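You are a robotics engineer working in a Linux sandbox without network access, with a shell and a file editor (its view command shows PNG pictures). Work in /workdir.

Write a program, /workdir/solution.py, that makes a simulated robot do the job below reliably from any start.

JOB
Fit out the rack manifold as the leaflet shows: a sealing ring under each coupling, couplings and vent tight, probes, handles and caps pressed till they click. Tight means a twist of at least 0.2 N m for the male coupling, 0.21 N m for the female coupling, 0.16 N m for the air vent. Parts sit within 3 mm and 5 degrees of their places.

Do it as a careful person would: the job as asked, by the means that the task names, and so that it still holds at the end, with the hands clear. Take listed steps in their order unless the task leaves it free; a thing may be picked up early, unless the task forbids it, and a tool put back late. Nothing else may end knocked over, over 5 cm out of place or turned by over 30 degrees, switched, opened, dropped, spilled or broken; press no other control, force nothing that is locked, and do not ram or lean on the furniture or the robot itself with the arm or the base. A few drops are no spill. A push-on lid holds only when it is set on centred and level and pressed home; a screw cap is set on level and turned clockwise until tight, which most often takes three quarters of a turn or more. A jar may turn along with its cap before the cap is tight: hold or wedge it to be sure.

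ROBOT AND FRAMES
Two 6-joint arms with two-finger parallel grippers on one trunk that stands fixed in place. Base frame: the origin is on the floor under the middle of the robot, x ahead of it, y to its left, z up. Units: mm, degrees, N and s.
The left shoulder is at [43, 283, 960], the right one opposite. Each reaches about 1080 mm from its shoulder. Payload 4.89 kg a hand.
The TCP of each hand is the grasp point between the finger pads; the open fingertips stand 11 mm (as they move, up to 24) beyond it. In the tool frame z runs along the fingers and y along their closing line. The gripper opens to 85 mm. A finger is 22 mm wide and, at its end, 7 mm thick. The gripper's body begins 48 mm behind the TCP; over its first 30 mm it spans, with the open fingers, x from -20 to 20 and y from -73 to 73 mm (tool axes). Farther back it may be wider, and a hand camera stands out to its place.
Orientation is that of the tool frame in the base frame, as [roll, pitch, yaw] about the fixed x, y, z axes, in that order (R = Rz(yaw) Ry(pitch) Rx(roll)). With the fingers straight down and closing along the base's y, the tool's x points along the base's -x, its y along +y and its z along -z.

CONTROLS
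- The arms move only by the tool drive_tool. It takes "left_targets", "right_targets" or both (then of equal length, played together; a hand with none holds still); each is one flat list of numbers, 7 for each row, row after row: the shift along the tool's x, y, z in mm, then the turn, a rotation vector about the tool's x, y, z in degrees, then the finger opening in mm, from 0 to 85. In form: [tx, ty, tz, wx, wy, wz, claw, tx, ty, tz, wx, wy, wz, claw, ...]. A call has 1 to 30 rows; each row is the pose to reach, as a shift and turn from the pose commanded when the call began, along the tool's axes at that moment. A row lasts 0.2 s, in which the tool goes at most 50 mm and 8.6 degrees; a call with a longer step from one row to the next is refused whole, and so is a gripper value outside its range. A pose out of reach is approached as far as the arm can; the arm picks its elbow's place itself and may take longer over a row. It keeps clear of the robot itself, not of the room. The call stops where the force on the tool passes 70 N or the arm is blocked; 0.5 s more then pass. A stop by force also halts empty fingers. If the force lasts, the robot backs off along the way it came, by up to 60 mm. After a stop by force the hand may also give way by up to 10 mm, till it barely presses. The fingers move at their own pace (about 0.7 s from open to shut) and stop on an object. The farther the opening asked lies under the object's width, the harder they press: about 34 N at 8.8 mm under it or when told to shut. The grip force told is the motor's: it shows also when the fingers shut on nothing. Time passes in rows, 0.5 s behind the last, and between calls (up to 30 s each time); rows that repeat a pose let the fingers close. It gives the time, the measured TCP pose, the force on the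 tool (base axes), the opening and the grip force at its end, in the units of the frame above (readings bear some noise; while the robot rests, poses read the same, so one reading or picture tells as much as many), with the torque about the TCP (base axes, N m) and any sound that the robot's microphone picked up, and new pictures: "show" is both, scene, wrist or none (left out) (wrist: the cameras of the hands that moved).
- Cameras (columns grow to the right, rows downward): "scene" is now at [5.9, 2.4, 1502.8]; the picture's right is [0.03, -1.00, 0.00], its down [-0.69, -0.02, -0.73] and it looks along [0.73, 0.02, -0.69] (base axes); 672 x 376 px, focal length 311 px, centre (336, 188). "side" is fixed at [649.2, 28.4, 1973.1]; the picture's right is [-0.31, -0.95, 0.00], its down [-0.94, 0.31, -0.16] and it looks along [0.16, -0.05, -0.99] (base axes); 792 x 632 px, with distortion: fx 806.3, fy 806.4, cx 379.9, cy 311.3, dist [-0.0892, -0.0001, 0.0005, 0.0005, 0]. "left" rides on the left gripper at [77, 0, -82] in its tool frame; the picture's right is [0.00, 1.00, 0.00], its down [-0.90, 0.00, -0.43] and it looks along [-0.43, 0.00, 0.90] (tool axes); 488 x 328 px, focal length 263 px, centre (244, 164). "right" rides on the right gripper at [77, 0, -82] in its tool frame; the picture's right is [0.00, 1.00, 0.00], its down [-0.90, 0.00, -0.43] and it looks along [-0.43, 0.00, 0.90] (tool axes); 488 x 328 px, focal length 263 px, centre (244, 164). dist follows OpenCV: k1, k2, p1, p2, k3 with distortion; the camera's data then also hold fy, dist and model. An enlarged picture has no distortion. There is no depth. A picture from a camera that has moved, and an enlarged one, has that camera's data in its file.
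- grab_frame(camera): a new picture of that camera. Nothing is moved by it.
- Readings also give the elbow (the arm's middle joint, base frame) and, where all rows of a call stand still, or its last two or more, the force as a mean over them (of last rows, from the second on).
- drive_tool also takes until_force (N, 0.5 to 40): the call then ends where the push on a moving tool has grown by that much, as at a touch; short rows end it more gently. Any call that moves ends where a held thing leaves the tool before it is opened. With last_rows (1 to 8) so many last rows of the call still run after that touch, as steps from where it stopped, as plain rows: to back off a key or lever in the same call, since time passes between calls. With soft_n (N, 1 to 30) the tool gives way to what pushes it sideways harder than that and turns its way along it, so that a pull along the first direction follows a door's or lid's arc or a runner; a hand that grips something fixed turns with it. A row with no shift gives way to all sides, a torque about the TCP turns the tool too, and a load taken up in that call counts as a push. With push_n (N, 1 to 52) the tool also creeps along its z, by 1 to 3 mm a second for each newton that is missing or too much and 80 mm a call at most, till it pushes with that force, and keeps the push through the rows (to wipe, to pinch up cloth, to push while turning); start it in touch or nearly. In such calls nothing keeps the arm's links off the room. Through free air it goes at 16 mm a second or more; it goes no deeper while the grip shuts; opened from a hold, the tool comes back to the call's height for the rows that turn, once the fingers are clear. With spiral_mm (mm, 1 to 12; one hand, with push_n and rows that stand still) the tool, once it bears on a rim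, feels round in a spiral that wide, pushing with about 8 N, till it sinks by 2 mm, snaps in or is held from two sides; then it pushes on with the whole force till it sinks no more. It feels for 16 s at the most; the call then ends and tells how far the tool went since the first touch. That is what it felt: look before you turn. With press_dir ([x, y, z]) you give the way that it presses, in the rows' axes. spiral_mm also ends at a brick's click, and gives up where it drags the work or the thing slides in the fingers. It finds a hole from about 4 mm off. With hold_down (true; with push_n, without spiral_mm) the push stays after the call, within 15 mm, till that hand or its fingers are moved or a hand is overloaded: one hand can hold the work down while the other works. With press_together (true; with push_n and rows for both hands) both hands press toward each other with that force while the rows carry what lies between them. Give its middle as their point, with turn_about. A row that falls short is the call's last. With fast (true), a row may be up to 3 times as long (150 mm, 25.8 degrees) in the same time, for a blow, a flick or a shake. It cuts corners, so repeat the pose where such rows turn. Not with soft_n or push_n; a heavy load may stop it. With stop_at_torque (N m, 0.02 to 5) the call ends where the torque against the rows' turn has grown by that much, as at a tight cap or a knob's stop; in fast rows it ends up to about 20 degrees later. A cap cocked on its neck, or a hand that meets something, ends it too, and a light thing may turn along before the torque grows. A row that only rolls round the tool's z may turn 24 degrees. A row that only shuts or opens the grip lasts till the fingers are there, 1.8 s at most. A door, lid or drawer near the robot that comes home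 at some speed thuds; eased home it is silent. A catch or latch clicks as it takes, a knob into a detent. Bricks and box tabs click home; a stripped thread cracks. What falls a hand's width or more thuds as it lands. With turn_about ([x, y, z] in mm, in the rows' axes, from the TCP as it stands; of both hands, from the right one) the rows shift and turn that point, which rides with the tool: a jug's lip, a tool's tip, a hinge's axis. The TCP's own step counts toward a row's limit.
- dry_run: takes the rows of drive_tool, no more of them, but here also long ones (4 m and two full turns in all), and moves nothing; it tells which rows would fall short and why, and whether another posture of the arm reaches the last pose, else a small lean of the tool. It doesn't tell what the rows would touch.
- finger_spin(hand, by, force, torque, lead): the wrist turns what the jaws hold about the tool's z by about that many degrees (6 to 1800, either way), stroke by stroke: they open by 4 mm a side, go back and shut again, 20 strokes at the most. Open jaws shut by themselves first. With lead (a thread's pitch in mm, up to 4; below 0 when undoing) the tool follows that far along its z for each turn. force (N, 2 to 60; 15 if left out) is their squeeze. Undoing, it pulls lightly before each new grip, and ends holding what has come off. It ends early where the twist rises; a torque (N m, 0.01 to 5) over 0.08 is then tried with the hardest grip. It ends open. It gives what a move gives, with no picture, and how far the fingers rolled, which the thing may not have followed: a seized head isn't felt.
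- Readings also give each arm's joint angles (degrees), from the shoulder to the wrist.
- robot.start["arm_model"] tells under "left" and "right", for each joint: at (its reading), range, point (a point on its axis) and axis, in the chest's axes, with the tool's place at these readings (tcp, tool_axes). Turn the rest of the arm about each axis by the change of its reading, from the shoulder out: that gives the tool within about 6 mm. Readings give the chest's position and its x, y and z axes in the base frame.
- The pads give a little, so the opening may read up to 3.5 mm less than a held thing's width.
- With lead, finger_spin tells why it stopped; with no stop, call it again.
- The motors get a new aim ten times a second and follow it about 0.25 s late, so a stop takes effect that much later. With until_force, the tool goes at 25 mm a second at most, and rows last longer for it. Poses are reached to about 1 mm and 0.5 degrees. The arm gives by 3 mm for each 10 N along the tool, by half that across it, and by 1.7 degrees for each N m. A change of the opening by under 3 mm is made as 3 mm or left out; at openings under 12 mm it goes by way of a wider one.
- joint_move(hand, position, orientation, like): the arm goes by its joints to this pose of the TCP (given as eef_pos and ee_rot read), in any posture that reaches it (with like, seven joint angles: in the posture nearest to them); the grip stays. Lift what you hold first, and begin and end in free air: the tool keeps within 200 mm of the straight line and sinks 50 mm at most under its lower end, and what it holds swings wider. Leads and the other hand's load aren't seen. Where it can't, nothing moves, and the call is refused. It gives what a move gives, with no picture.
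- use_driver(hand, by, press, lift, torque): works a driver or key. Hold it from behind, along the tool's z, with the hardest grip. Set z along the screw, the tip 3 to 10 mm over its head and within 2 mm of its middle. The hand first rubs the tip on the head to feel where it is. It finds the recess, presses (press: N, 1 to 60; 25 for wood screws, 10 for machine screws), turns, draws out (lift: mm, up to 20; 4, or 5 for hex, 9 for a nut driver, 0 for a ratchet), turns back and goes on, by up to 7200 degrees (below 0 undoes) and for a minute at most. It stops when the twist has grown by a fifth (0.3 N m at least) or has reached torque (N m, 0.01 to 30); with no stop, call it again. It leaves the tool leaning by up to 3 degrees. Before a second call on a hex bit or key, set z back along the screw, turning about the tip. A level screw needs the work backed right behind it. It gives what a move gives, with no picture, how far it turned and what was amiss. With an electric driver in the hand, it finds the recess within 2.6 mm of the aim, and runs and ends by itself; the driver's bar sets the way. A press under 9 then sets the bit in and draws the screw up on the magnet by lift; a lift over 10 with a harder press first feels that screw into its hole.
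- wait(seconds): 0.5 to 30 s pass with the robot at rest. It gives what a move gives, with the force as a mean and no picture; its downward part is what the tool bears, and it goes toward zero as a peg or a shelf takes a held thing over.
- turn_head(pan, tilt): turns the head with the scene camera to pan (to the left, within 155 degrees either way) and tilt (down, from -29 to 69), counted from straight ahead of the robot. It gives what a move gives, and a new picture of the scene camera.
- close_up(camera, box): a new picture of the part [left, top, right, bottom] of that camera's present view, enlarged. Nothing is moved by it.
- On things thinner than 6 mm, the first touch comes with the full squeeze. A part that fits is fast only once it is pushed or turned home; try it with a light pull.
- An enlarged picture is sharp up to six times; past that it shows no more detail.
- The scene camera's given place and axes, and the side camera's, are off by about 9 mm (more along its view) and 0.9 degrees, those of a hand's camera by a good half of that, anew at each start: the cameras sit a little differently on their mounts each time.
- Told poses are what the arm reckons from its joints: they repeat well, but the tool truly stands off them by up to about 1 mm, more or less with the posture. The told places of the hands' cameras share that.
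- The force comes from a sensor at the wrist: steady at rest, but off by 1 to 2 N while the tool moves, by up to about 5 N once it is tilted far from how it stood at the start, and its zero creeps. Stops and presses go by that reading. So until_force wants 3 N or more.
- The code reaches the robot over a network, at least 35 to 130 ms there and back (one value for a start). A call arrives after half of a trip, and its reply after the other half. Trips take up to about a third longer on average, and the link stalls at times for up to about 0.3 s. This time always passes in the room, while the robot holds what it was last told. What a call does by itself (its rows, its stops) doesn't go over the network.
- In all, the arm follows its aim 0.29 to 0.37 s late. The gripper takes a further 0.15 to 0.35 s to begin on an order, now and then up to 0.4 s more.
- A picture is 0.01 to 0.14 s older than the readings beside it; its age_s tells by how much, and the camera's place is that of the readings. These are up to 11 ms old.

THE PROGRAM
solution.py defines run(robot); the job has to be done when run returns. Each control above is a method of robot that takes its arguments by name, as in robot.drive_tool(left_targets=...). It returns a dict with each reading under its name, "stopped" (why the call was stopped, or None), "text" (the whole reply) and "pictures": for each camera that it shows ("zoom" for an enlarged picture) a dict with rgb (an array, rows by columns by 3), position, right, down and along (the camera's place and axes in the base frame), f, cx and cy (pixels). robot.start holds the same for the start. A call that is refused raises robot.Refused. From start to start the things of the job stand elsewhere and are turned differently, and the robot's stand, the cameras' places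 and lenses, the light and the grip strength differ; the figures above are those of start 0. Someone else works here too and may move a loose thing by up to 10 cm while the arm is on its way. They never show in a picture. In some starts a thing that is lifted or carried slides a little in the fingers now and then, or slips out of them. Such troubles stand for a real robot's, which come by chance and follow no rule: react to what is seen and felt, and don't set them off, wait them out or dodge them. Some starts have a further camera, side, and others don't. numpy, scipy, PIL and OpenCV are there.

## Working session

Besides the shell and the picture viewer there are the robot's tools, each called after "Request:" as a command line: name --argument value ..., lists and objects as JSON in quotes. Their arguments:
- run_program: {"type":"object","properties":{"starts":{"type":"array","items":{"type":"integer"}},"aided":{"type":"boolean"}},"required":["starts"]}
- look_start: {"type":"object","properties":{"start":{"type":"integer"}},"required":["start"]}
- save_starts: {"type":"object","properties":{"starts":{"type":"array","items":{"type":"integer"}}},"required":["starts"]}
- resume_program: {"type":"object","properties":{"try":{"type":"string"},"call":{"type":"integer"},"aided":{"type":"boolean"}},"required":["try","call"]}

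Start 0 reads:
clock: 0.0
left_eef_pos: [569.9, 220.9, 1022.6]
left_ee_rot: [180.0, 0.1, -180.0]
left_ft_force: [0.0, 0.0, 0.0]
left_wrist_torque: [0.0, 0.0, 0.0]
left_opening: 85.1
left_finger_force: 0.0
left_joint angles: [7.1, 7.6, 0.0, 99.7, 107.4, 90.0, 7.1]
left_elbow: [115.0, 405.9, 1380.8]
right_eef_pos: [393.0, -600.3, 1007.6]
right_ee_rot: [-180.0, 0.0, 180.0]
right_ft_force: [0.0, 0.0, 0.0]
right_wrist_torque: [0.0, 0.0, 0.0]
right_opening: 85.1
right_finger_force: 0.0
right_joint angles: [-49.1, -16.4, 0.0, 123.9, 107.5, 90.0, -49.1]
right_elbow: [-13.1, -325.0, 1368.0]
chest position: [0.0, -0.2, 960.0]
chest axes: [[1.0, 0.0, 0.0], [0.0, 1.0, 0.0], [0.0, 0.0, 1.0]]
head pan, tilt: [1.5, 43.3]
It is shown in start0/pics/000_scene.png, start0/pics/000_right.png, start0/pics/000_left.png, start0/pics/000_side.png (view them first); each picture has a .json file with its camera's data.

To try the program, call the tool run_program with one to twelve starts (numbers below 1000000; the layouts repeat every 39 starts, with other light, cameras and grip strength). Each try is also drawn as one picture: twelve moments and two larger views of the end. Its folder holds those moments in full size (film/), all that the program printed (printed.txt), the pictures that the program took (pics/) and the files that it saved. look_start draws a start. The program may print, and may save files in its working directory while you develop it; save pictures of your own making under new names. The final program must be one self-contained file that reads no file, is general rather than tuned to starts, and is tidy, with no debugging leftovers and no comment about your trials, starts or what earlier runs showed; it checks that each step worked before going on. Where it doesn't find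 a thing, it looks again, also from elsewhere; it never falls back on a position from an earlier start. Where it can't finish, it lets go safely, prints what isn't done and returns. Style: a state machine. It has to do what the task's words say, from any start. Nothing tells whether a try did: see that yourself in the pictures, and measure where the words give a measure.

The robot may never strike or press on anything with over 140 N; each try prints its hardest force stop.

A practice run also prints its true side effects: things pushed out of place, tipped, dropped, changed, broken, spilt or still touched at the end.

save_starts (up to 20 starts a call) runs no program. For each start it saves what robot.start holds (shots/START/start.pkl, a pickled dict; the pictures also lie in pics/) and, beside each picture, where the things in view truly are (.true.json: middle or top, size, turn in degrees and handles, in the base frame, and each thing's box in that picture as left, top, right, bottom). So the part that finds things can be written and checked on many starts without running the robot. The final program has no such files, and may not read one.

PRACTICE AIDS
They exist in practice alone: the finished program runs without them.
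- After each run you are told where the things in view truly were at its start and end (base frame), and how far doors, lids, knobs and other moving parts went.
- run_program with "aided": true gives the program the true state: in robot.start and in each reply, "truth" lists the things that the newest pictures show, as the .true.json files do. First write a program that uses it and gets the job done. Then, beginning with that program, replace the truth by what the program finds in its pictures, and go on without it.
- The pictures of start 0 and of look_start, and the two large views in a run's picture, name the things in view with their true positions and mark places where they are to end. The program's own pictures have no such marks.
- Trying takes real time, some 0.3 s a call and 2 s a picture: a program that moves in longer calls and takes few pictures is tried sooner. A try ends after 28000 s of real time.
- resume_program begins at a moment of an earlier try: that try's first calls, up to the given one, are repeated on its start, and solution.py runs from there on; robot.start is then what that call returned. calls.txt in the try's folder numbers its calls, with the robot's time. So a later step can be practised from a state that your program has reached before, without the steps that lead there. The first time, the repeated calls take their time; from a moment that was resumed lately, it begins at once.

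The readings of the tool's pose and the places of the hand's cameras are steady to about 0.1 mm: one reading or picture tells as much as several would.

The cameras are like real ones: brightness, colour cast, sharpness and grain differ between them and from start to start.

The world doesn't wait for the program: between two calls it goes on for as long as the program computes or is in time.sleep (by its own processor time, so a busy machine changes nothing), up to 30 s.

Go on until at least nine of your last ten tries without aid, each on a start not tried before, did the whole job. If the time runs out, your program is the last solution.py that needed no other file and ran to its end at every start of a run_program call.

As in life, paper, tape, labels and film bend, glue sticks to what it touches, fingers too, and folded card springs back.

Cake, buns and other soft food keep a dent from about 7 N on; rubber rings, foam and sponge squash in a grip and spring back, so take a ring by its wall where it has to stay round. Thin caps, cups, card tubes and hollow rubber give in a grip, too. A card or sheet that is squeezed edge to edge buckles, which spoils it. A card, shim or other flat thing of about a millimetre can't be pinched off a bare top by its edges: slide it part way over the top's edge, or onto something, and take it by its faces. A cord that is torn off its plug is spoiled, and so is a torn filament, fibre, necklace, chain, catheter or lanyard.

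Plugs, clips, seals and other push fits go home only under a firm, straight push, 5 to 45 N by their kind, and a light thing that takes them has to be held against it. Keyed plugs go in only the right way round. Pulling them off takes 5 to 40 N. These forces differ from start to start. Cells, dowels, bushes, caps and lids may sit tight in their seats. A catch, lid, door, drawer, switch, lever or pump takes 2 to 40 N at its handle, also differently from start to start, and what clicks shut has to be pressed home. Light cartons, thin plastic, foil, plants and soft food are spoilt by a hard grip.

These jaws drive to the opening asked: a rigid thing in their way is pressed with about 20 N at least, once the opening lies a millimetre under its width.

```bash
cd /workdir; ls -laR . | head -60; cat start0/pics/*.json; nproc; free -g; python3 --version; python3 -c "import cv2, scipy, numpy; print(cv2.__version__, scipy.__version__, numpy.__version__)"
```

```text
.:
total 16
drwxr-xr-x  4 agent agent 4096 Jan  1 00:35 .
drwxr-xr-x 22 root  root  4096 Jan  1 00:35 ..
drwxr-xr-x  2 agent agent 4096 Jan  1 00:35 pics
drwxr-xr-x  3 agent agent 4096 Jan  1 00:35 start0

./pics:
total 8
drwxr-xr-x 2 agent agent 4096 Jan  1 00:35 .
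drwxr-xr-x 4 agent agent 4096 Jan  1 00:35 ..

./start0:
total 12
drwxr-xr-x 3 agent agent 4096 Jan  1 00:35 .
drwxr-xr-x 4 agent agent 4096 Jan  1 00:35 ..
drwxr-xr-x 2 agent agent 4096 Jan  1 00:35 pics

./start0/pics:
total 1492
drwxr-xr-x 2 agent agent   4096 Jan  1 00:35 .
drwxr-xr-x 3 agent agent   4096 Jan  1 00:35 ..
-rw-r--r-- 1 agent agent    194 Jan  1  1970 000_left.json
-rw-r--r-- 1 agent agent 212071 Jan  1  1970 000_left.png
-rw-r--r-- 1 agent agent    194 Jan  1  1970 000_right.json
-rw-r--r-- 1 agent agent 164410 Jan  1  1970 000_right.png
-rw-r--r-- 1 agent agent    192 Jan  1  1970 000_scene.json
-rw-r--r-- 1 agent agent 377132 Jan  1  1970 000_scene.png
-rw-r--r-- 1 agent agent    275 Jan  1  1970 000_side.json
-rw-r--r-- 1 agent agent 737704 Jan  1  1970 000_side.png
{"position": [493.4, 220.9, 1103.6], "right": [0.0021, 1.0, 0.0002], "down": [0.9018, -0.0019, 0.4321], "along": [0.4321, -0.0007, -0.9018], "f": 263.3, "cx": 244.0, "cy": 164.0, "age_s": 0.047}{"position": [315.8, -598.5, 1088.3], "right": [0.0023, 1.0, 0.0003], "down": [0.9024, -0.0023, 0.4308], "along": [0.4308, -0.0007, -0.9024], "f": 263.3, "cx": 244.0, "cy": 164.0, "age_s": 0.03}{"position": [5.9, 2.4, 1502.8], "right": [0.0269, -0.9996, 0.0], "down": [-0.6854, -0.0184, -0.7279], "along": [0.7277, 0.0196, -0.6856], "f": 310.7, "cx": 336.0, "cy": 188.0, "age_s": 0.036}{"position": [649.2, 28.4, 1973.1], "right": [-0.3128, -0.9498, 0.0], "down": [-0.9371, 0.3086, -0.1634], "along": [0.1552, -0.0511, -0.9866], "f": 806.3, "cx": 379.9, "cy": 311.3, "fy": 806.4, "dist": [-0.0892, -0.0001, 0.0005, 0.0005, 0], "model": "radial", "age_s": 0.063}2
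               total        used        free      shared  buff/cache   available
Mem:               3           0           3           0           0           3
Swap:              0           0           0
Python 3.13.15
4.12.0 1.16.1 2.3.5
```

View /workdir/start0/pics/000_scene.png

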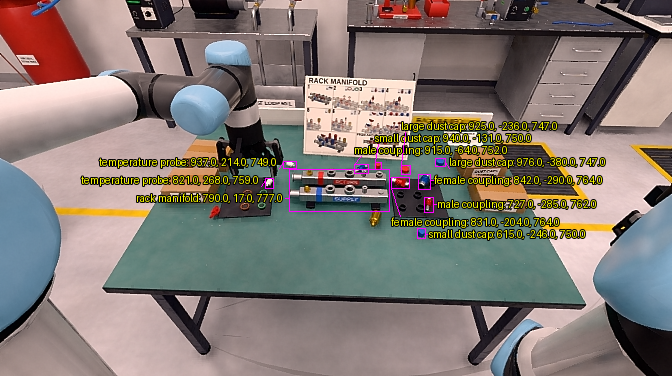

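View /workdir/start0/pics/000_side.png

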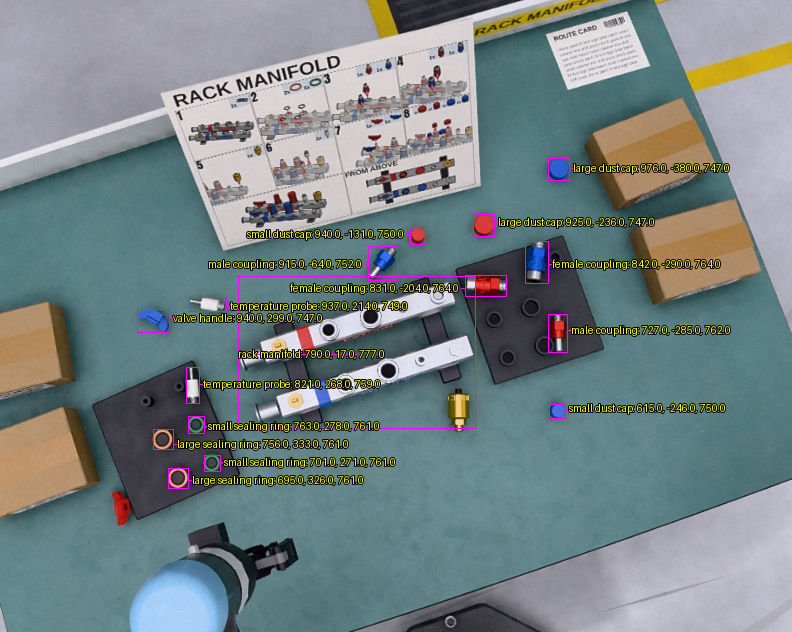

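View /workdir/start0/pics/000_left.png

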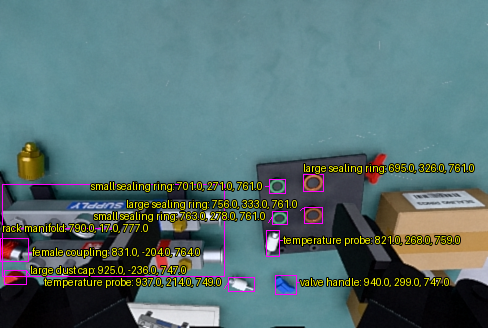

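View /workdir/start0/pics/000_right.png

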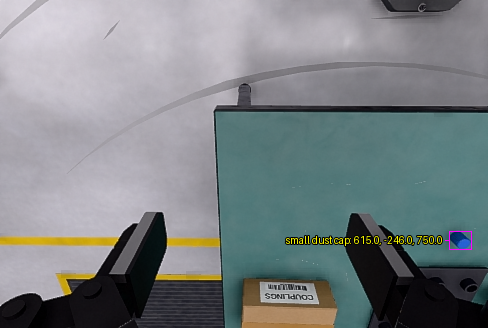

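Request:
save_starts --starts '[0,1,2,3,4,5,6,7,8,9,10,11,12,13,14,15,16,17,18,19]'

```text
shots/0: start.pkl, pics/000_scene.true.json, pics/000_right.true.json, pics/000_left.true.json, pics/000_side.true.json
shots/1: start.pkl, pics/000_scene.true.json, pics/000_right.true.json, pics/000_left.true.json, pics/000_side.true.json
shots/2: start.pkl, pics/000_scene.true.json, pics/000_right.true.json, pics/000_left.true.json, pics/000_side.true.json
shots/3: start.pkl, pics/000_scene.true.json, pics/000_right.true.json, pics/000_left.true.json, pics/000_side.true.json
shots/4: start.pkl, pics/000_scene.true.json, pics/000_right.true.json, pics/000_left.true.json, pics/000_side.true.json
shots/5: start.pkl, pics/000_scene.true.json, pics/000_right.true.json, pics/000_left.true.json, pics/000_side.true.json
shots/6: start.pkl, pics/000_scene.true.json, pics/000_right.true.json, pics/000_left.true.json, pics/000_side.true.json
shots/7: start.pkl, pics/000_scene.true.json, pics/000_right.true.json, pics/000_left.true.json, pics/000_side.true.json
shots/8: start.pkl, pics/000_scene.true.json, pics/000_right.true.json, pics/000_left.true.json, pics/000_side.true.json
shots/9: start.pkl, pics/000_scene.true.json, pics/000_right.true.json, pics/000_left.true.json, pics/000_side.true.json
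shots/10: start.pkl, pics/000_scene.true.json, pics/000_right.true.json, pics/000_left.true.json, pics/000_side.true.json
shots/11: start.pkl, pics/000_scene.true.json, pics/000_right.true.json, pics/000_left.true.json, pics/000_side.true.json
shots/12: start.pkl, pics/000_scene.true.json, pics/000_right.true.json, pics/000_left.true.json, pics/000_side.true.json
shots/13: start.pkl, pics/000_scene.true.json, pics/000_right.true.json, pics/000_left.true.json, pics/000_side.true.json
shots/14: start.pkl, pics/000_scene.true.json, pics/000_right.true.json, pics/000_left.true.json, pics/000_side.true.json
shots/15: start.pkl, pics/000_scene.true.json, pics/000_right.true.json, pics/000_left.true.json, pics/000_side.true.json
shots/16: start.pkl, pics/000_scene.true.json, pics/000_right.true.json, pics/000_left.true.json, pics/000_side.true.json
shots/17: start.pkl, pics/000_scene.true.json, pics/000_right.true.json, pics/000_left.true.json, pics/000_side.true.json
shots/18: start.pkl, pics/000_scene.true.json, pics/000_right.true.json, pics/000_left.true.json, pics/000_side.true.json
shots/19: start.pkl, pics/000_scene.true.json, pics/000_right.true.json, pics/000_left.true.json, pics/000_side.true.json
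```

Request:
save_starts --starts '[20,21,22,23,24,25,26,27,28,29,30,31,32,33,34,35,36,37,38,39]'

```text
shots/20: start.pkl, pics/000_scene.true.json, pics/000_right.true.json, pics/000_left.true.json, pics/000_side.true.json
shots/21: start.pkl, pics/000_scene.true.json, pics/000_right.true.json, pics/000_left.true.json, pics/000_side.true.json
shots/22: start.pkl, pics/000_scene.true.json, pics/000_right.true.json, pics/000_left.true.json, pics/000_side.true.json
shots/23: start.pkl, pics/000_scene.true.json, pics/000_right.true.json, pics/000_left.true.json, pics/000_side.true.json
shots/24: start.pkl, pics/000_scene.true.json, pics/000_right.true.json, pics/000_left.true.json, pics/000_side.true.json
shots/25: start.pkl, pics/000_scene.true.json, pics/000_right.true.json, pics/000_left.true.json, pics/000_side.true.json
shots/26: start.pkl, pics/000_scene.true.json, pics/000_right.true.json, pics/000_left.true.json, pics/000_side.true.json
shots/27: start.pkl, pics/000_scene.true.json, pics/000_right.true.json, pics/000_left.true.json, pics/000_side.true.json
shots/28: start.pkl, pics/000_scene.true.json, pics/000_right.true.json, pics/000_left.true.json, pics/000_side.true.json
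shots/29: start.pkl, pics/000_scene.true.json, pics/000_right.true.json, pics/000_left.true.json, pics/000_side.true.json
shots/30: start.pkl, pics/000_scene.true.json, pics/000_right.true.json, pics/000_left.true.json, pics/000_side.true.json
shots/31: start.pkl, pics/000_scene.true.json, pics/000_right.true.json, pics/000_left.true.json, pics/000_side.true.json
shots/32: start.pkl, pics/000_scene.true.json, pics/000_right.true.json, pics/000_left.true.json, pics/000_side.true.json
shots/33: start.pkl, pics/000_scene.true.json, pics/000_right.true.json, pics/000_left.true.json, pics/000_side.true.json
shots/34: start.pkl, pics/000_scene.true.json, pics/000_right.true.json, pics/000_left.true.json, pics/000_side.true.json
shots/35: start.pkl, pics/000_scene.true.json, pics/000_right.true.json, pics/000_left.true.json, pics/000_side.true.json
shots/36: start.pkl, pics/000_scene.true.json, pics/000_right.true.json, pics/000_left.true.json, pics/000_side.true.json
shots/37: start.pkl, pics/000_scene.true.json, pics/000_right.true.json, pics/000_left.true.json, pics/000_side.true.json
shots/38: start.pkl, pics/000_scene.true.json, pics/000_right.true.json, pics/000_left.true.json, pics/000_side.true.json
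shots/39: start.pkl, pics/000_scene.true.json, pics/000_right.true.json, pics/000_left.true.json, pics/000_side.true.json
```

```bash
cd /workdir; ls -R shots/0; cat shots/0/pics/000_side.true.json; echo; python3 -c "
import pickle
d=pickle.load(open('shots/0/start.pkl','rb'))
for k,v in d.items():
    if k=='pictures':
        for c,p in v.items(): print(c,{a:(b.shape if hasattr(b,'shape') else b) for a,b in p.items()})
    else: print(k,':',v)
"
```

```text
shots/0:
pics
start.pkl

shots/0/pics:
000_left.json
000_left.png
000_left.true.json
000_right.json
000_right.png
000_right.true.json
000_scene.json
000_scene.png
000_scene.true.json
000_side.json
000_side.png
000_side.true.json
{"time_s": 0.0, "things": [{"name": "rack manifold", "centre": [790.0, 17.0, 777.0], "size": [334.0, 165.0, 74.0], "yaw": -90.0, "tilt": 0, "foot_top_z": [740.0, 814.0], "box": [238, 276, 475, 428]}, {"name": "small sealing ring", "centre": [701.0, 271.0, 761.0], "size": [24.0, 24.0, 3.0], "yaw": -84.0, "tilt": 0, "foot_top_z": [760.0, 763.0], "box": [204, 455, 220, 471]}, {"name": "large sealing ring", "centre": [695.0, 326.0, 761.0], "size": [29.0, 29.0, 3.0], "yaw": -84.0, "tilt": 0, "foot_top_z": [760.0, 763.0], "box": [168, 468, 188, 488]}, {"name": "small sealing ring", "centre": [763.0, 278.0, 761.0], "size": [24.0, 24.0, 3.0], "yaw": -84.0, "tilt": 0, "foot_top_z": [760.0, 763.0], "box": [188, 416, 204, 433]}, {"name": "large sealing ring", "centre": [756.0, 333.0, 761.0], "size": [29.0, 29.0, 3.0], "yaw": -84.0, "tilt": 0, "foot_top_z": [760.0, 763.0], "box": [153, 429, 173, 449]}, {"name": "male coupling", "centre": [915.0, -64.0, 752.0], "size": [24.0, 28.0, 57.0], "yaw": 124.0, "tilt": 94, "foot_top_z": [738.0, 766.0], "box": [368, 246, 397, 280]}, {"name": "small dust cap", "centre":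 [615.0, -246.0, 750.0], "size": [21.0, 21.0, 20.0], "yaw": 22.0, "tilt": 0, "foot_top_z": [740.0, 760.0], "box": [549, 404, 565, 418]}, {"name": "female coupling", "centre": [842.0, -290.0, 764.0], "size": [28.0, 32.0, 61.0], "yaw": -27.0, "tilt": 90, "foot_top_z": [750.0, 778.0], "box": [525, 241, 548, 283]}, {"name": "large dust cap", "centre": [976.0, -380.0, 747.0], "size": [32.0, 32.0, 15.0], "yaw": 54.0, "tilt": 0, "foot_top_z": [740.0, 755.0], "box": [548, 158, 569, 180]}, {"name": "temperature probe", "centre": [937.0, 214.0, 749.0], "size": [18.0, 18.0, 55.0], "yaw": -119.0, "tilt": 90, "foot_top_z": [740.0, 758.0], "box": [189, 297, 226, 311]}, {"name": "valve handle", "centre": [940.0, 299.0, 747.0], "size": [50.0, 15.0, 23.0], "yaw": -136.0, "tilt": 90, "foot_top_z": [740.0, 755.0], "box": [137, 309, 169, 332]}, {"name": "male coupling", "centre": [727.0, -285.0, 762.0], "size": [24.0, 28.0, 57.0], "yaw": 163.0, "tilt": 94, "foot_top_z": [748.0, 776.0], "box": [548, 314, 567, 352]}, {"name": "small dust cap", "centre": [940.0, -131.0, 750.0], "size": [21.0, 21.0, 20.0], "yaw": 136.0, "tilt": 0, "foot_top_z": [740.0, 760.0], "box": [410, 227, 425, 244]}, {"name": "female coupling", "centre": [831.0, -204.0, 764.0], "size": [28.0, 32.0, 61.0], "yaw": -111.0, "tilt": 90, "foot_top_z": [750.0, 778.0], "box": [465, 275, 506, 296]}, {"name": "large dust cap", "centre": [925.0, -236.0, 747.0], "size": [32.0, 32.0, 15.0], "yaw": -154.0, "tilt": 0, "foot_top_z": [740.0, 755.0], "box": [473, 214, 494, 236]}, {"name": "temperature probe", "centre": [821.0, 268.0, 759.0], "size": [18.0, 18.0, 55.0], "yaw": 171.0, "tilt": 90, "foot_top_z": [750.0, 768.0], "box": [186, 367, 199, 403]}]}
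stopped : None
text : clock: 0.0
left_eef_pos: [569.9, 220.9, 1022.6]
left_ee_rot: [180.0, 0.1, -180.0]
left_ft_force: [0.0, 0.0, 0.0]
left_wrist_torque: [0.0, 0.0, 0.0]
left_opening: 85.1
left_finger_force: 0.0
left_joint angles: [7.1, 7.6, 0.0, 99.7, 107.4, 90.0, 7.1]
left_elbow: [115.0, 405.9, 1380.8]
right_eef_pos: [393.0, -600.3, 1007.6]
right_ee_rot: [-180.0, 0.0, 180.0]
right_ft_force: [0.0, 0.0, 0.0]
right_wrist_torque: [0.0, 0.0, 0.0]
right_opening: 85.1
right_finger_force: 0.0
right_joint angles: [-49.1, -16.4, 0.0, 123.9, 107.5, 90.0, -49.1]
right_elbow: [-13.1, -325.0, 1368.0]
chest position: [0.0, -0.2, 960.0]
chest axes: [[1.0, 0.0, 0.0], [0.0, 1.0, 0.0], [0.0, 0.0, 1.0]]
head pan, tilt: [1.5, 43.3]
clock : 0.0
left_eef_pos : [569.9, 220.9, 1022.6]
left_ee_rot : [180.0, 0.1, -180.0]
left_ft_force : [0.0, 0.0, 0.0]
left_wrist_torque : [0.0, 0.0, 0.0]
left_opening : 85.1
left_finger_force : 0.0
left_joint angles : [7.1, 7.6, 0.0, 99.7, 107.4, 90.0, 7.1]
left_elbow : [115.0, 405.9, 1380.8]
right_eef_pos : [393.0, -600.3, 1007.6]
right_ee_rot : [-180.0, 0.0, 180.0]
right_ft_force : [0.0, 0.0, 0.0]
right_wrist_torque : [0.0, 0.0, 0.0]
right_opening : 85.1
right_finger_force : 0.0
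right_joint angles : [-49.1, -16.4, 0.0, 123.9, 107.5, 90.0, -49.1]
right_elbow : [-13.1, -325.0, 1368.0]
chest position : [0.0, -0.2, 960.0]
chest axes : [[1.0, 0.0, 0.0], [0.0, 1.0, 0.0], [0.0, 0.0, 1.0]]
head pan, tilt : [1.5, 43.3]
scene {'position': (3,), 'right': (3,), 'down': (3,), 'along': (3,), 'f': 310.7, 'cx': 336.0, 'cy': 188.0, 'age_s': 0.036, 'rgb': (376, 672, 3)}
right {'position': (3,), 'right': (3,), 'down': (3,), 'along': (3,), 'f': 263.3, 'cx': 244.0, 'cy': 164.0, 'age_s': 0.03, 'rgb': (328, 488, 3)}
left {'position': (3,), 'right': (3,), 'down': (3,), 'along': (3,), 'f': 263.3, 'cx': 244.0, 'cy': 164.0, 'age_s': 0.047, 'rgb': (328, 488, 3)}
side {'position': (3,), 'right': (3,), 'down': (3,), 'along': (3,), 'f': 806.3, 'cx': 379.9, 'cy': 311.3, 'fy': 806.4, 'dist': (5,), 'model': 'radial', 'age_s': 0.063, 'rgb': (632, 792, 3)}
arm_model : {'left': {'at': [7.13, 7.61, 0.0, 99.71, 107.39, 89.97, 7.09], 'range': [[-170.0, 170.0], [-95.0, 112.0], [0.0, 0.0], [2.0, 164.0], [-66.0, 273.0], [-170.0, 170.0], [-175.0, 175.0]], 'point': [[60.0, 420.0, 0.0], [42.9, 283.1, 0.0], [42.9, 283.1, 0.0], [115.0, 406.1, 421.3], [486.3, 359.6, 304.5], [470.5, 233.6, 304.5], [569.9, 221.1, 204.7]], 'axis': [[0.0, 0.0, -1.0], [0.1241, 0.9923, 0.0], [0.0, 0.0, 0.0], [0.1241, 0.9923, 0.0], [-0.1241, -0.9923, 0.0], [0.9923, -0.1241, 0.0011], [-0.0011, 0.0007, 1.0]], 'slides': [False, False, False, False, False, False, False], 'tcp': [570.0, 221.0, 62.6], 'tool_axes': [[-1.0, 0.0007, -0.0011], [0.0007, 1.0, -0.0007], [0.0011, -0.0007, -1.0]]}, 'right': {'at': [-49.13, -16.37, 0.0, 123.9, 107.54, 90.02, -49.1], 'range': [[-170.0, 170.0], [-95.0, 112.0], [0.0, 0.0], [2.0, 164.0], [-66.0, 273.0], [-170.0, 170.0], [-175.0, 175.0]], 'point': [[60.0, -420.0, 0.0], [164.4, -329.7, 0.0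], [164.4, -329.7, 0.0], [-13.1, -324.8, 407.8], [231.5, -607.5, 289.7], [327.5, -524.4, 289.7], [393.0, -600.0, 189.7]], 'axis': [[0.0, 0.0, 1.0], [0.7562, 0.6543, 0.0], [0.0, 0.0, 0.0], [0.7562, 0.6543, 0.0], [-0.7562, -0.6543, 0.0], [-0.6543, 0.7562, -0.0002], [-0.0001, -0.0004, -1.0]], 'slides': [False, False, False, False, False, False, False], 'tcp': [392.9, -600.1, 47.7], 'tool_axes': [[-1.0, 0.0005, 0.0001], [0.0005, 1.0, -0.0004], [-0.0001, -0.0004, -1.0]]}}
```

```bash
cd /workdir; cat > util_dump.py <<'EOF'
import pickle, json, glob, numpy as np
for s in range(40):
    d=pickle.load(open(f'shots/{s}/start.pkl','rb'))
    th={}
    for f in glob.glob(f'shots/{s}/pics/*.true.json'):
        for t in json.load(open(f))['things']:
            th[(t['name'],tuple(t['centre']))]=t
    m=[t for t in th.values() if 'manifold' in t['name']]
    print(s, list(d['pictures']), d['left_eef_pos'], d['right_eef_pos'], d['chest position'], d['head pan, tilt'], [(t['centre'],t['size'],t['yaw'],t['foot_top_z']) for t in m], len(th))
names={}
for s in range(40):
    for f in glob.glob(f'shots/{s}/pics/*.true.json'):
        for t in json.load(open(f))['things']:
            names.setdefault(t['name'],set()).add((tuple(t['size']),t['tilt'],tuple(t['foot_top_z'])))
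for k,v in names.items(): print(k, sorted(v))
EOF
python3 util_dump.py
```

```text
0 ['scene', 'right', 'left', 'side'] [569.9, 220.9, 1022.6] [393.0, -600.3, 1007.6] [0.0, -0.2, 960.0] [1.5, 43.3] [([790.0, 17.0, 777.0], [334.0, 165.0, 74.0], -90.0, [740.0, 814.0])] 16
1 ['scene', 'right', 'left', 'side'] [558.1, 231.7, 1032.2] [514.7, -221.8, 1081.1] [0.1, -0.1, 959.9] [10.0, 47.8] [([790.0, 117.0, 777.0], [334.0, 165.0, 74.0], -90.0, [740.0, 814.0])] 16
2 ['scene', 'right', 'left', 'side'] [568.9, 274.2, 1048.5] [653.4, -253.8, 1019.5] [-0.1, 0.0, 959.9] [-11.1, 36.1] [([791.0, 18.0, 777.0], [334.0, 165.0, 74.0], 176.0, [740.0, 814.0])] 16
3 ['scene', 'right', 'left', 'side'] [713.8, 376.9, 1028.9] [511.3, -229.8, 1059.7] [-0.1, -0.1, 960.1] [-3.5, 44.9] [([824.0, 10.0, 777.0], [334.0, 165.0, 74.0], 95.0, [740.0, 814.0])] 16
4 ['scene', 'right', 'left', 'side'] [608.6, 360.2, 1112.5] [542.5, -139.6, 1006.7] [0.2, 0.0, 960.2] [10.0, 45.6] [([724.0, 126.0, 777.0], [334.0, 165.0, 74.0], 173.0, [740.0, 814.0])] 16
5 ['scene', 'right', 'left', 'side'] [664.6, 268.9, 1071.1] [593.1, -378.6, 1045.9] [0.2, -0.1, 960.0] [-8.3, 45.0] [([790.0, -33.0, 777.0], [334.0, 165.0, 74.0], -90.0, [740.0, 814.0])] 16
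6 ['scene', 'right', 'left', 'side'] [651.0, 307.4, 1054.0] [533.7, -169.4, 1009.6] [0.1, 0.1, 960.0] [4.1, 45.4] [([813.0, 44.0, 777.0], [334.0, 165.0, 74.0], -22.0, [740.0, 814.0])] 16
7 ['scene', 'right', 'left', 'side'] [592.8, 238.8, 1036.4] [570.3, -233.0, 1055.2] [0.0, 0.1, 959.7] [-0.3, 44.4] [([790.0, 67.0, 777.0], [334.0, 165.0, 74.0], -90.0, [740.0, 814.0])] 16
8 ['scene', 'right', 'left', 'side'] [685.5, 283.2, 1042.7] [566.9, -276.0, 1030.0] [-0.1, -0.2, 959.9] [-3.1, 44.7] [([811.0, -27.0, 777.0], [334.0, 165.0, 74.0], -86.0, [740.0, 814.0])] 16
9 ['scene', 'right', 'left', 'side'] [654.5, 286.5, 1084.5] [561.9, -255.4, 1027.1] [0.1, 0.2, 959.9] [-3.0, 45.1] [([790.0, 17.0, 777.0], [334.0, 165.0, 74.0], -90.0, [740.0, 814.0])] 16
10 ['scene', 'right', 'left', 'side'] [689.1, 361.4, 1060.9] [539.0, -154.6, 1009.1] [0.0, -0.1, 960.0] [4.3, 47.7] [([662.0, 91.0, 777.0], [334.0, 165.0, 74.0], 18.0, [740.0, 814.0])] 16
11 ['scene', 'right', 'left', 'side'] [615.3, 402.0, 1050.0] [684.0, -257.2, 1036.0] [0.1, 0.1, 959.9] [4.3, 47.5] [([659.0, 61.0, 777.0], [334.0, 165.0, 74.0], -180.0, [740.0, 814.0])] 16
12 ['scene', 'right', 'left', 'side'] [611.6, 378.5, 1092.8] [641.2, -230.7, 1092.4] [-0.0, -0.1, 959.9] [5.8, 46.6] [([774.0, 32.0, 777.0], [334.0, 165.0, 74.0], 169.0, [740.0, 814.0])] 16
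13 ['scene', 'right', 'left', 'side'] [575.4, 197.1, 1097.3] [514.6, -222.5, 1066.0] [-0.1, 0.0, 960.0] [-4.4, 45.6] [([827.0, 21.0, 777.0], [334.0, 165.0, 74.0], -89.0, [740.0, 814.0])] 16
14 ['scene', 'right', 'left', 'side'] [701.7, 322.8, 1018.4] [529.6, -183.0, 1011.3] [-0.2, 0.1, 960.2] [8.0, 44.7] [([791.0, 123.0, 777.0], [334.0, 165.0, 74.0], 1.0, [740.0, 814.0])] 16
15 ['scene', 'right', 'left', 'side'] [671.5, 246.0, 1038.8] [596.8, -211.7, 1095.6] [0.1, -0.1, 960.1] [4.2, 46.2] [([790.0, 67.0, 777.0], [334.0, 165.0, 74.0], -90.0, [740.0, 814.0])] 16
16 ['scene', 'right', 'left', 'side'] [523.2, 202.7, 1082.4] [593.8, -266.9, 1018.1] [-0.1, -0.1, 960.0] [-2.6, 46.2] [([805.0, -18.0, 777.0], [334.0, 165.0, 74.0], -90.0, [740.0, 814.0])] 16
17 ['scene', 'right', 'left', 'side'] [683.6, 251.9, 1007.1] [631.7, -188.6, 1074.4] [0.1, 0.0, 960.1] [-0.4, 46.6] [([710.0, 43.0, 777.0], [334.0, 165.0, 74.0], 1.0, [740.0, 814.0])] 16
18 ['scene', 'right', 'left', 'side'] [546.3, 286.9, 1066.0] [609.4, -229.2, 1035.6] [0.1, 0.1, 960.1] [5.1, 46.5] [([706.0, 76.0, 777.0], [334.0, 165.0, 74.0], -153.0, [740.0, 814.0])] 16
19 ['scene', 'right', 'left', 'side'] [549.7, 108.6, 1055.0] [644.7, -283.1, 1053.2] [-0.1, -0.1, 960.1] [2.4, 46.9] [([779.0, -32.0, 777.0], [334.0, 165.0, 74.0], -90.0, [740.0, 814.0])] 16
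20 ['scene', 'right', 'left', 'side'] [631.1, 245.7, 1012.1] [515.5, -298.2, 1023.7] [0.1, 0.1, 960.1] [-5.7, 43.1] [([790.0, -83.0, 777.0], [334.0, 165.0, 74.0], -90.0, [740.0, 814.0])] 16
21 ['scene', 'right', 'left', 'side'] [578.0, 429.6, 1016.4] [538.5, -156.4, 1070.2] [-0.0, -0.0, 959.9] [3.9, 42.2] [([890.0, 117.0, 777.0], [334.0, 165.0, 74.0], -90.0, [740.0, 814.0])] 16
22 ['scene', 'right', 'left', 'side'] [645.6, 315.9, 1078.6] [544.1, -134.3, 1089.5] [-0.0, 0.2, 960.0] [4.6, 43.4] [([792.0, 69.0, 777.0], [334.0, 165.0, 74.0], -90.0, [740.0, 814.0])] 16
23 ['scene', 'right', 'left', 'side'] [647.4, 253.8, 1096.0] [582.0, -212.5, 1106.1] [-0.1, 0.0, 960.0] [-2.5, 44.3] [([840.0, 17.0, 777.0], [334.0, 165.0, 74.0], -90.0, [740.0, 814.0])] 16
24 ['scene', 'right', 'left', 'side'] [535.5, 167.2, 1023.2] [642.8, -334.3, 1097.4] [0.0, 0.0, 960.0] [-3.5, 43.7] [([768.0, -32.0, 777.0], [334.0, 165.0, 74.0], 179.0, [740.0, 814.0])] 16
25 ['scene', 'right', 'left', 'side'] [637.0, 283.3, 1054.4] [681.9, -242.1, 1017.9] [0.2, -0.2, 960.2] [-2.9, 44.0] [([790.0, 17.0, 777.0], [334.0, 165.0, 74.0], -90.0, [740.0, 814.0])] 16
26 ['scene', 'right', 'left', 'side'] [611.8, 333.6, 1083.5] [579.2, -168.8, 1110.0] [-0.2, 0.1, 959.9] [5.9, 48.4] [([678.0, 74.0, 777.0], [334.0, 165.0, 74.0], -35.0, [740.0, 814.0])] 16
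27 ['scene', 'right', 'left', 'side'] [662.9, 331.3, 1090.3] [547.8, -117.4, 1024.9] [0.1, 0.0, 960.1] [0.6, 45.3] [([716.0, 15.0, 777.0], [334.0, 165.0, 74.0], 146.0, [740.0, 814.0])] 16
28 ['scene', 'right', 'left', 'side'] [597.8, 304.7, 1078.6] [643.4, -276.2, 1006.5] [-0.1, -0.0, 960.0] [-0.5, 45.3] [([797.0, 110.0, 777.0], [334.0, 165.0, 74.0], -89.0, [740.0, 814.0])] 16
29 ['scene', 'right', 'left', 'side'] [589.7, 267.8, 1102.1] [593.4, -263.7, 1095.2] [0.0, 0.0, 959.9] [5.6, 48.9] [([649.0, 5.0, 777.0], [334.0, 165.0, 74.0], 23.0, [740.0, 814.0])] 16
30 ['scene', 'right', 'left', 'side'] [520.8, 288.0, 1058.9] [516.1, -218.6, 1105.9] [0.0, -0.2, 960.1] [0.5, 47.5] [([673.0, 42.0, 777.0], [334.0, 165.0, 74.0], -17.0, [740.0, 814.0])] 16
31 ['scene', 'right', 'left', 'side'] [552.4, 258.4, 1095.6] [665.0, -263.9, 1018.5] [0.1, 0.1, 960.1] [0.4, 44.4] [([790.0, 17.0, 777.0], [334.0, 165.0, 74.0], -90.0, [740.0, 814.0])] 16
32 ['scene', 'right', 'left', 'side'] [541.5, 142.4, 1104.2] [586.0, -266.8, 1016.5] [-0.1, -0.0, 960.1] [-11.1, 45.2] [([712.0, -102.0, 777.0], [334.0, 165.0, 74.0], 176.0, [740.0, 814.0])] 16
33 ['scene', 'right', 'left', 'side'] [548.2, 288.7, 1030.7] [671.8, -340.6, 1017.8] [-0.1, 0.0, 960.0] [-1.5, 44.0] [([783.0, 13.0, 777.0], [334.0, 165.0, 74.0], -92.0, [740.0, 814.0])] 16
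34 ['scene', 'right', 'left', 'side'] [624.2, 280.6, 1025.8] [563.0, -221.8, 1010.8] [0.0, 0.2, 960.0] [-6.3, 45.5] [([790.0, 17.0, 777.0], [334.0, 165.0, 74.0], -90.0, [740.0, 814.0])] 16
35 ['scene', 'right', 'left', 'side'] [612.2, 388.0, 1015.2] [527.5, -190.3, 1036.5] [0.0, 0.1, 959.9] [0.8, 46.2] [([708.0, 55.0, 777.0], [334.0, 165.0, 74.0], -151.0, [740.0, 814.0])] 16
36 ['scene', 'right', 'left', 'side'] [608.3, 197.7, 1108.8] [607.1, -230.7, 1093.2] [-0.0, 0.1, 959.9] [-4.8, 45.2] [([726.0, -38.0, 777.0], [334.0, 165.0, 74.0], 105.0, [740.0, 814.0])] 16
37 ['scene', 'right', 'left', 'side'] [576.9, 194.7, 1111.5] [579.0, -226.0, 1110.5] [0.0, 0.0, 960.1] [-1.8, 43.3] [([840.0, -33.0, 777.0], [334.0, 165.0, 74.0], -90.0, [740.0, 814.0])] 16
38 ['scene', 'right', 'left', 'side'] [605.0, 173.6, 1101.2] [559.0, -212.3, 1064.9] [0.1, -0.1, 959.9] [-3.3, 46.9] [([687.0, 9.0, 777.0], [334.0, 165.0, 74.0], -126.0, [740.0, 814.0])] 16
39 ['scene', 'right', 'left', 'side'] [531.7, 283.5, 1049.6] [640.8, -283.1, 1013.4] [0.2, 0.1, 960.1] [6.0, 45.1] [([790.0, 17.0, 777.0], [334.0, 165.0, 74.0], -90.0, [740.0, 814.0])] 16
rack manifold [((334.0, 165.0, 74.0), 0, (740.0, 814.0))]
small sealing ring [((24.0, 24.0, 3.0), 0, (760.0, 763.0))]
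large sealing ring [((29.0, 29.0, 3.0), 0, (760.0, 763.0))]
male coupling [((24.0, 28.0, 57.0), 66, (735.0, 781.0)), ((24.0, 28.0, 57.0), 82, (738.0, 770.0)), ((24.0, 28.0, 57.0), 83, (733.0, 776.0)), ((24.0, 28.0, 57.0), 85, (736.0, 774.0)), ((24.0, 28.0, 57.0), 91, (748.0, 778.0)), ((24.0, 28.0, 57.0), 93, (732.0, 771.0)), ((24.0, 28.0, 57.0), 93, (732.0, 772.0)), ((24.0, 28.0, 57.0), 94, (738.0, 766.0)), ((24.0, 28.0, 57.0), 94, (748.0, 776.0)), ((24.0, 28.0, 57.0), 95, (747.0, 776.0)), ((24.0, 28.0, 57.0), 101, (731.0, 774.0)), ((24.0, 28.0, 57.0), 102, (730.0, 775.0)), ((24.0, 28.0, 57.0), 103, (733.0, 772.0)), ((24.0, 28.0, 57.0), 111, (734.0, 778.0))]
small dust cap [((21.0, 21.0, 20.0), 0, (740.0, 760.0)), ((21.0, 21.0, 20.0), 0, (750.0, 770.0)), ((21.0, 21.0, 20.0), 89, (735.0, 765.0)), ((21.0, 21.0, 20.0), 89, (737.0, 763.0)), ((21.0, 21.0, 20.0), 89, (737.0, 764.0)), ((21.0, 21.0, 20.0), 90, (736.0, 765.0)), ((21.0, 21.0, 20.0), 90, (739.0, 762.0))]
female coupling [((28.0, 32.0, 61.0), 67, (734.0, 789.0)), ((28.0, 32.0, 61.0), 68, (735.0, 785.0)), ((28.0, 32.0, 61.0), 72, (736.0, 782.0)), ((28.0, 32.0, 61.0), 81, (733.0, 783.0)), ((28.0, 32.0, 61.0), 82, (733.0, 784.0)), ((28.0, 32.0, 61.0), 90, (733.0, 775.0)), ((28.0, 32.0, 61.0), 90, (734.0, 775.0)), ((28.0, 32.0, 61.0), 90, (739.0, 770.0)), ((28.0, 32.0, 61.0), 90, (740.0, 768.0)), ((28.0, 32.0, 61.0), 90, (749.0, 780.0)), ((28.0, 32.0, 61.0), 90, (750.0, 778.0)), ((28.0, 32.0, 61.0), 90, (750.0, 779.0)), ((28.0, 32.0, 61.0), 98, (731.0, 782.0)), ((28.0, 32.0, 61.0), 98, (738.0, 775.0)), ((28.0, 32.0, 61.0), 110, (737.0, 787.0))]
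large dust cap [((32.0, 32.0, 15.0), 0, (740.0, 755.0)), ((32.0, 32.0, 15.0), 0, (750.0, 765.0)), ((32.0, 32.0, 15.0), 21, (740.0, 766.0)), ((32.0, 32.0, 15.0), 24, (738.0, 769.0)), ((32.0, 32.0, 15.0), 26, (738.0, 769.0)), ((32.0, 32.0, 15.0), 27, (738.0, 769.0)), ((32.0, 32.0, 15.0), 28, (737.0, 771.0)), ((32.0, 32.0, 15.0), 29, (738.0, 771.0)), ((32.0, 32.0, 15.0), 32, (737.0, 773.0)), ((32.0, 32.0, 15.0), 34, (738.0, 772.0))]
temperature probe [((18.0, 18.0, 55.0), 76, (735.0, 766.0)), ((18.0, 18.0, 55.0), 90, (736.0, 761.0)), ((18.0, 18.0, 55.0), 90, (737.0, 760.0)), ((18.0, 18.0, 55.0), 90, (737.0, 761.0)), ((18.0, 18.0, 55.0), 90, (737.0, 762.0)), ((18.0, 18.0, 55.0), 90, (740.0, 758.0)), ((18.0, 18.0, 55.0), 90, (750.0, 768.0)), ((18.0, 18.0, 55.0), 98, (736.0, 767.0)), ((18.0, 18.0, 55.0), 98, (739.0, 764.0)), ((18.0, 18.0, 55.0), 99, (738.0, 765.0))]
valve handle [((50.0, 15.0, 23.0), 77, (735.0, 773.0)), ((50.0, 15.0, 23.0), 90, (737.0, 761.0)), ((50.0, 15.0, 23.0), 90, (740.0, 755.0)), ((50.0, 15.0, 23.0), 90, (750.0, 765.0))]
```

```bash
cd /workdir; python3 -c "
from PIL import Image
import numpy as np
ims=[Image.open(f'shots/{s}/pics/000_side.png') for s in (2,3,4,6)]
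print([i.size for i in ims])
W=Image.new('RGB',(792*2,632*2))
for k,i in enumerate(ims): W.paste(i,((k%2)*792,(k//2)*632))
W.save('pics/m1.png')
"
```

```text
[(792, 632), (792, 632), (792, 632), (792, 632)]
```

View /workdir/pics/m1.png

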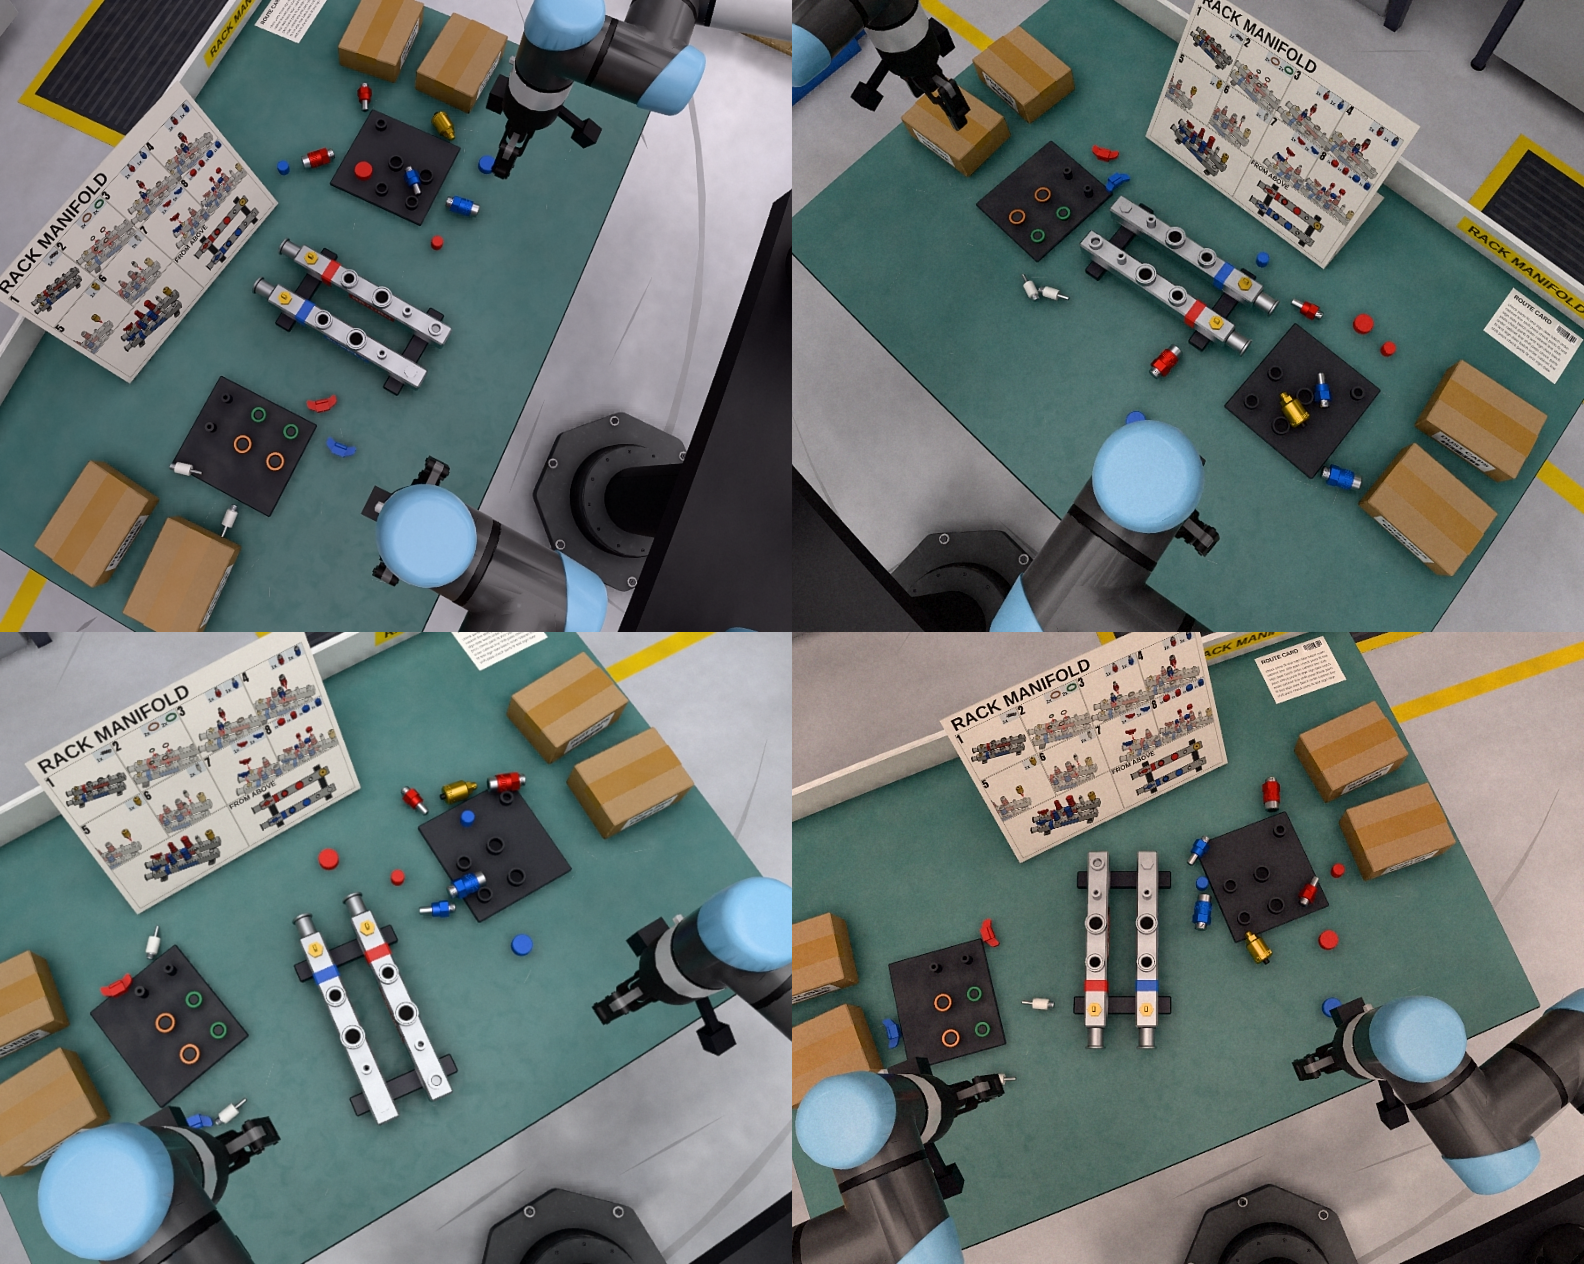

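```bash
cd /workdir; cat > solution.py <<'EOF'
import numpy as np, pickle
from PIL import Image
def run(robot):
    print(robot.start.keys())
    print([t['name'] for t in robot.start.get('truth',[])] if isinstance(robot.start.get('truth'),list) else robot.start.get('truth'))
    for k,box in enumerate([(160,10,490,260),(165,80,335,190),(320,35,480,150),(190,140,350,255),(335,100,485,215)]):
        r=robot.close_up(camera='side',box=list(box))
        print(r.keys(), {a:(b.shape if hasattr(b,'shape') else b) for a,b in r['pictures']['zoom'].items()})
    r=robot.close_up(camera='scene',box=[300,70,420,160])
    print(r['text'])
    r=robot.close_up(camera='scene',box=[280,155,400,225])
    r=robot.close_up(camera='side',box=[230,260,490,440])
    print(r.get('truth'))
EOF
```

```text
(no output)
```

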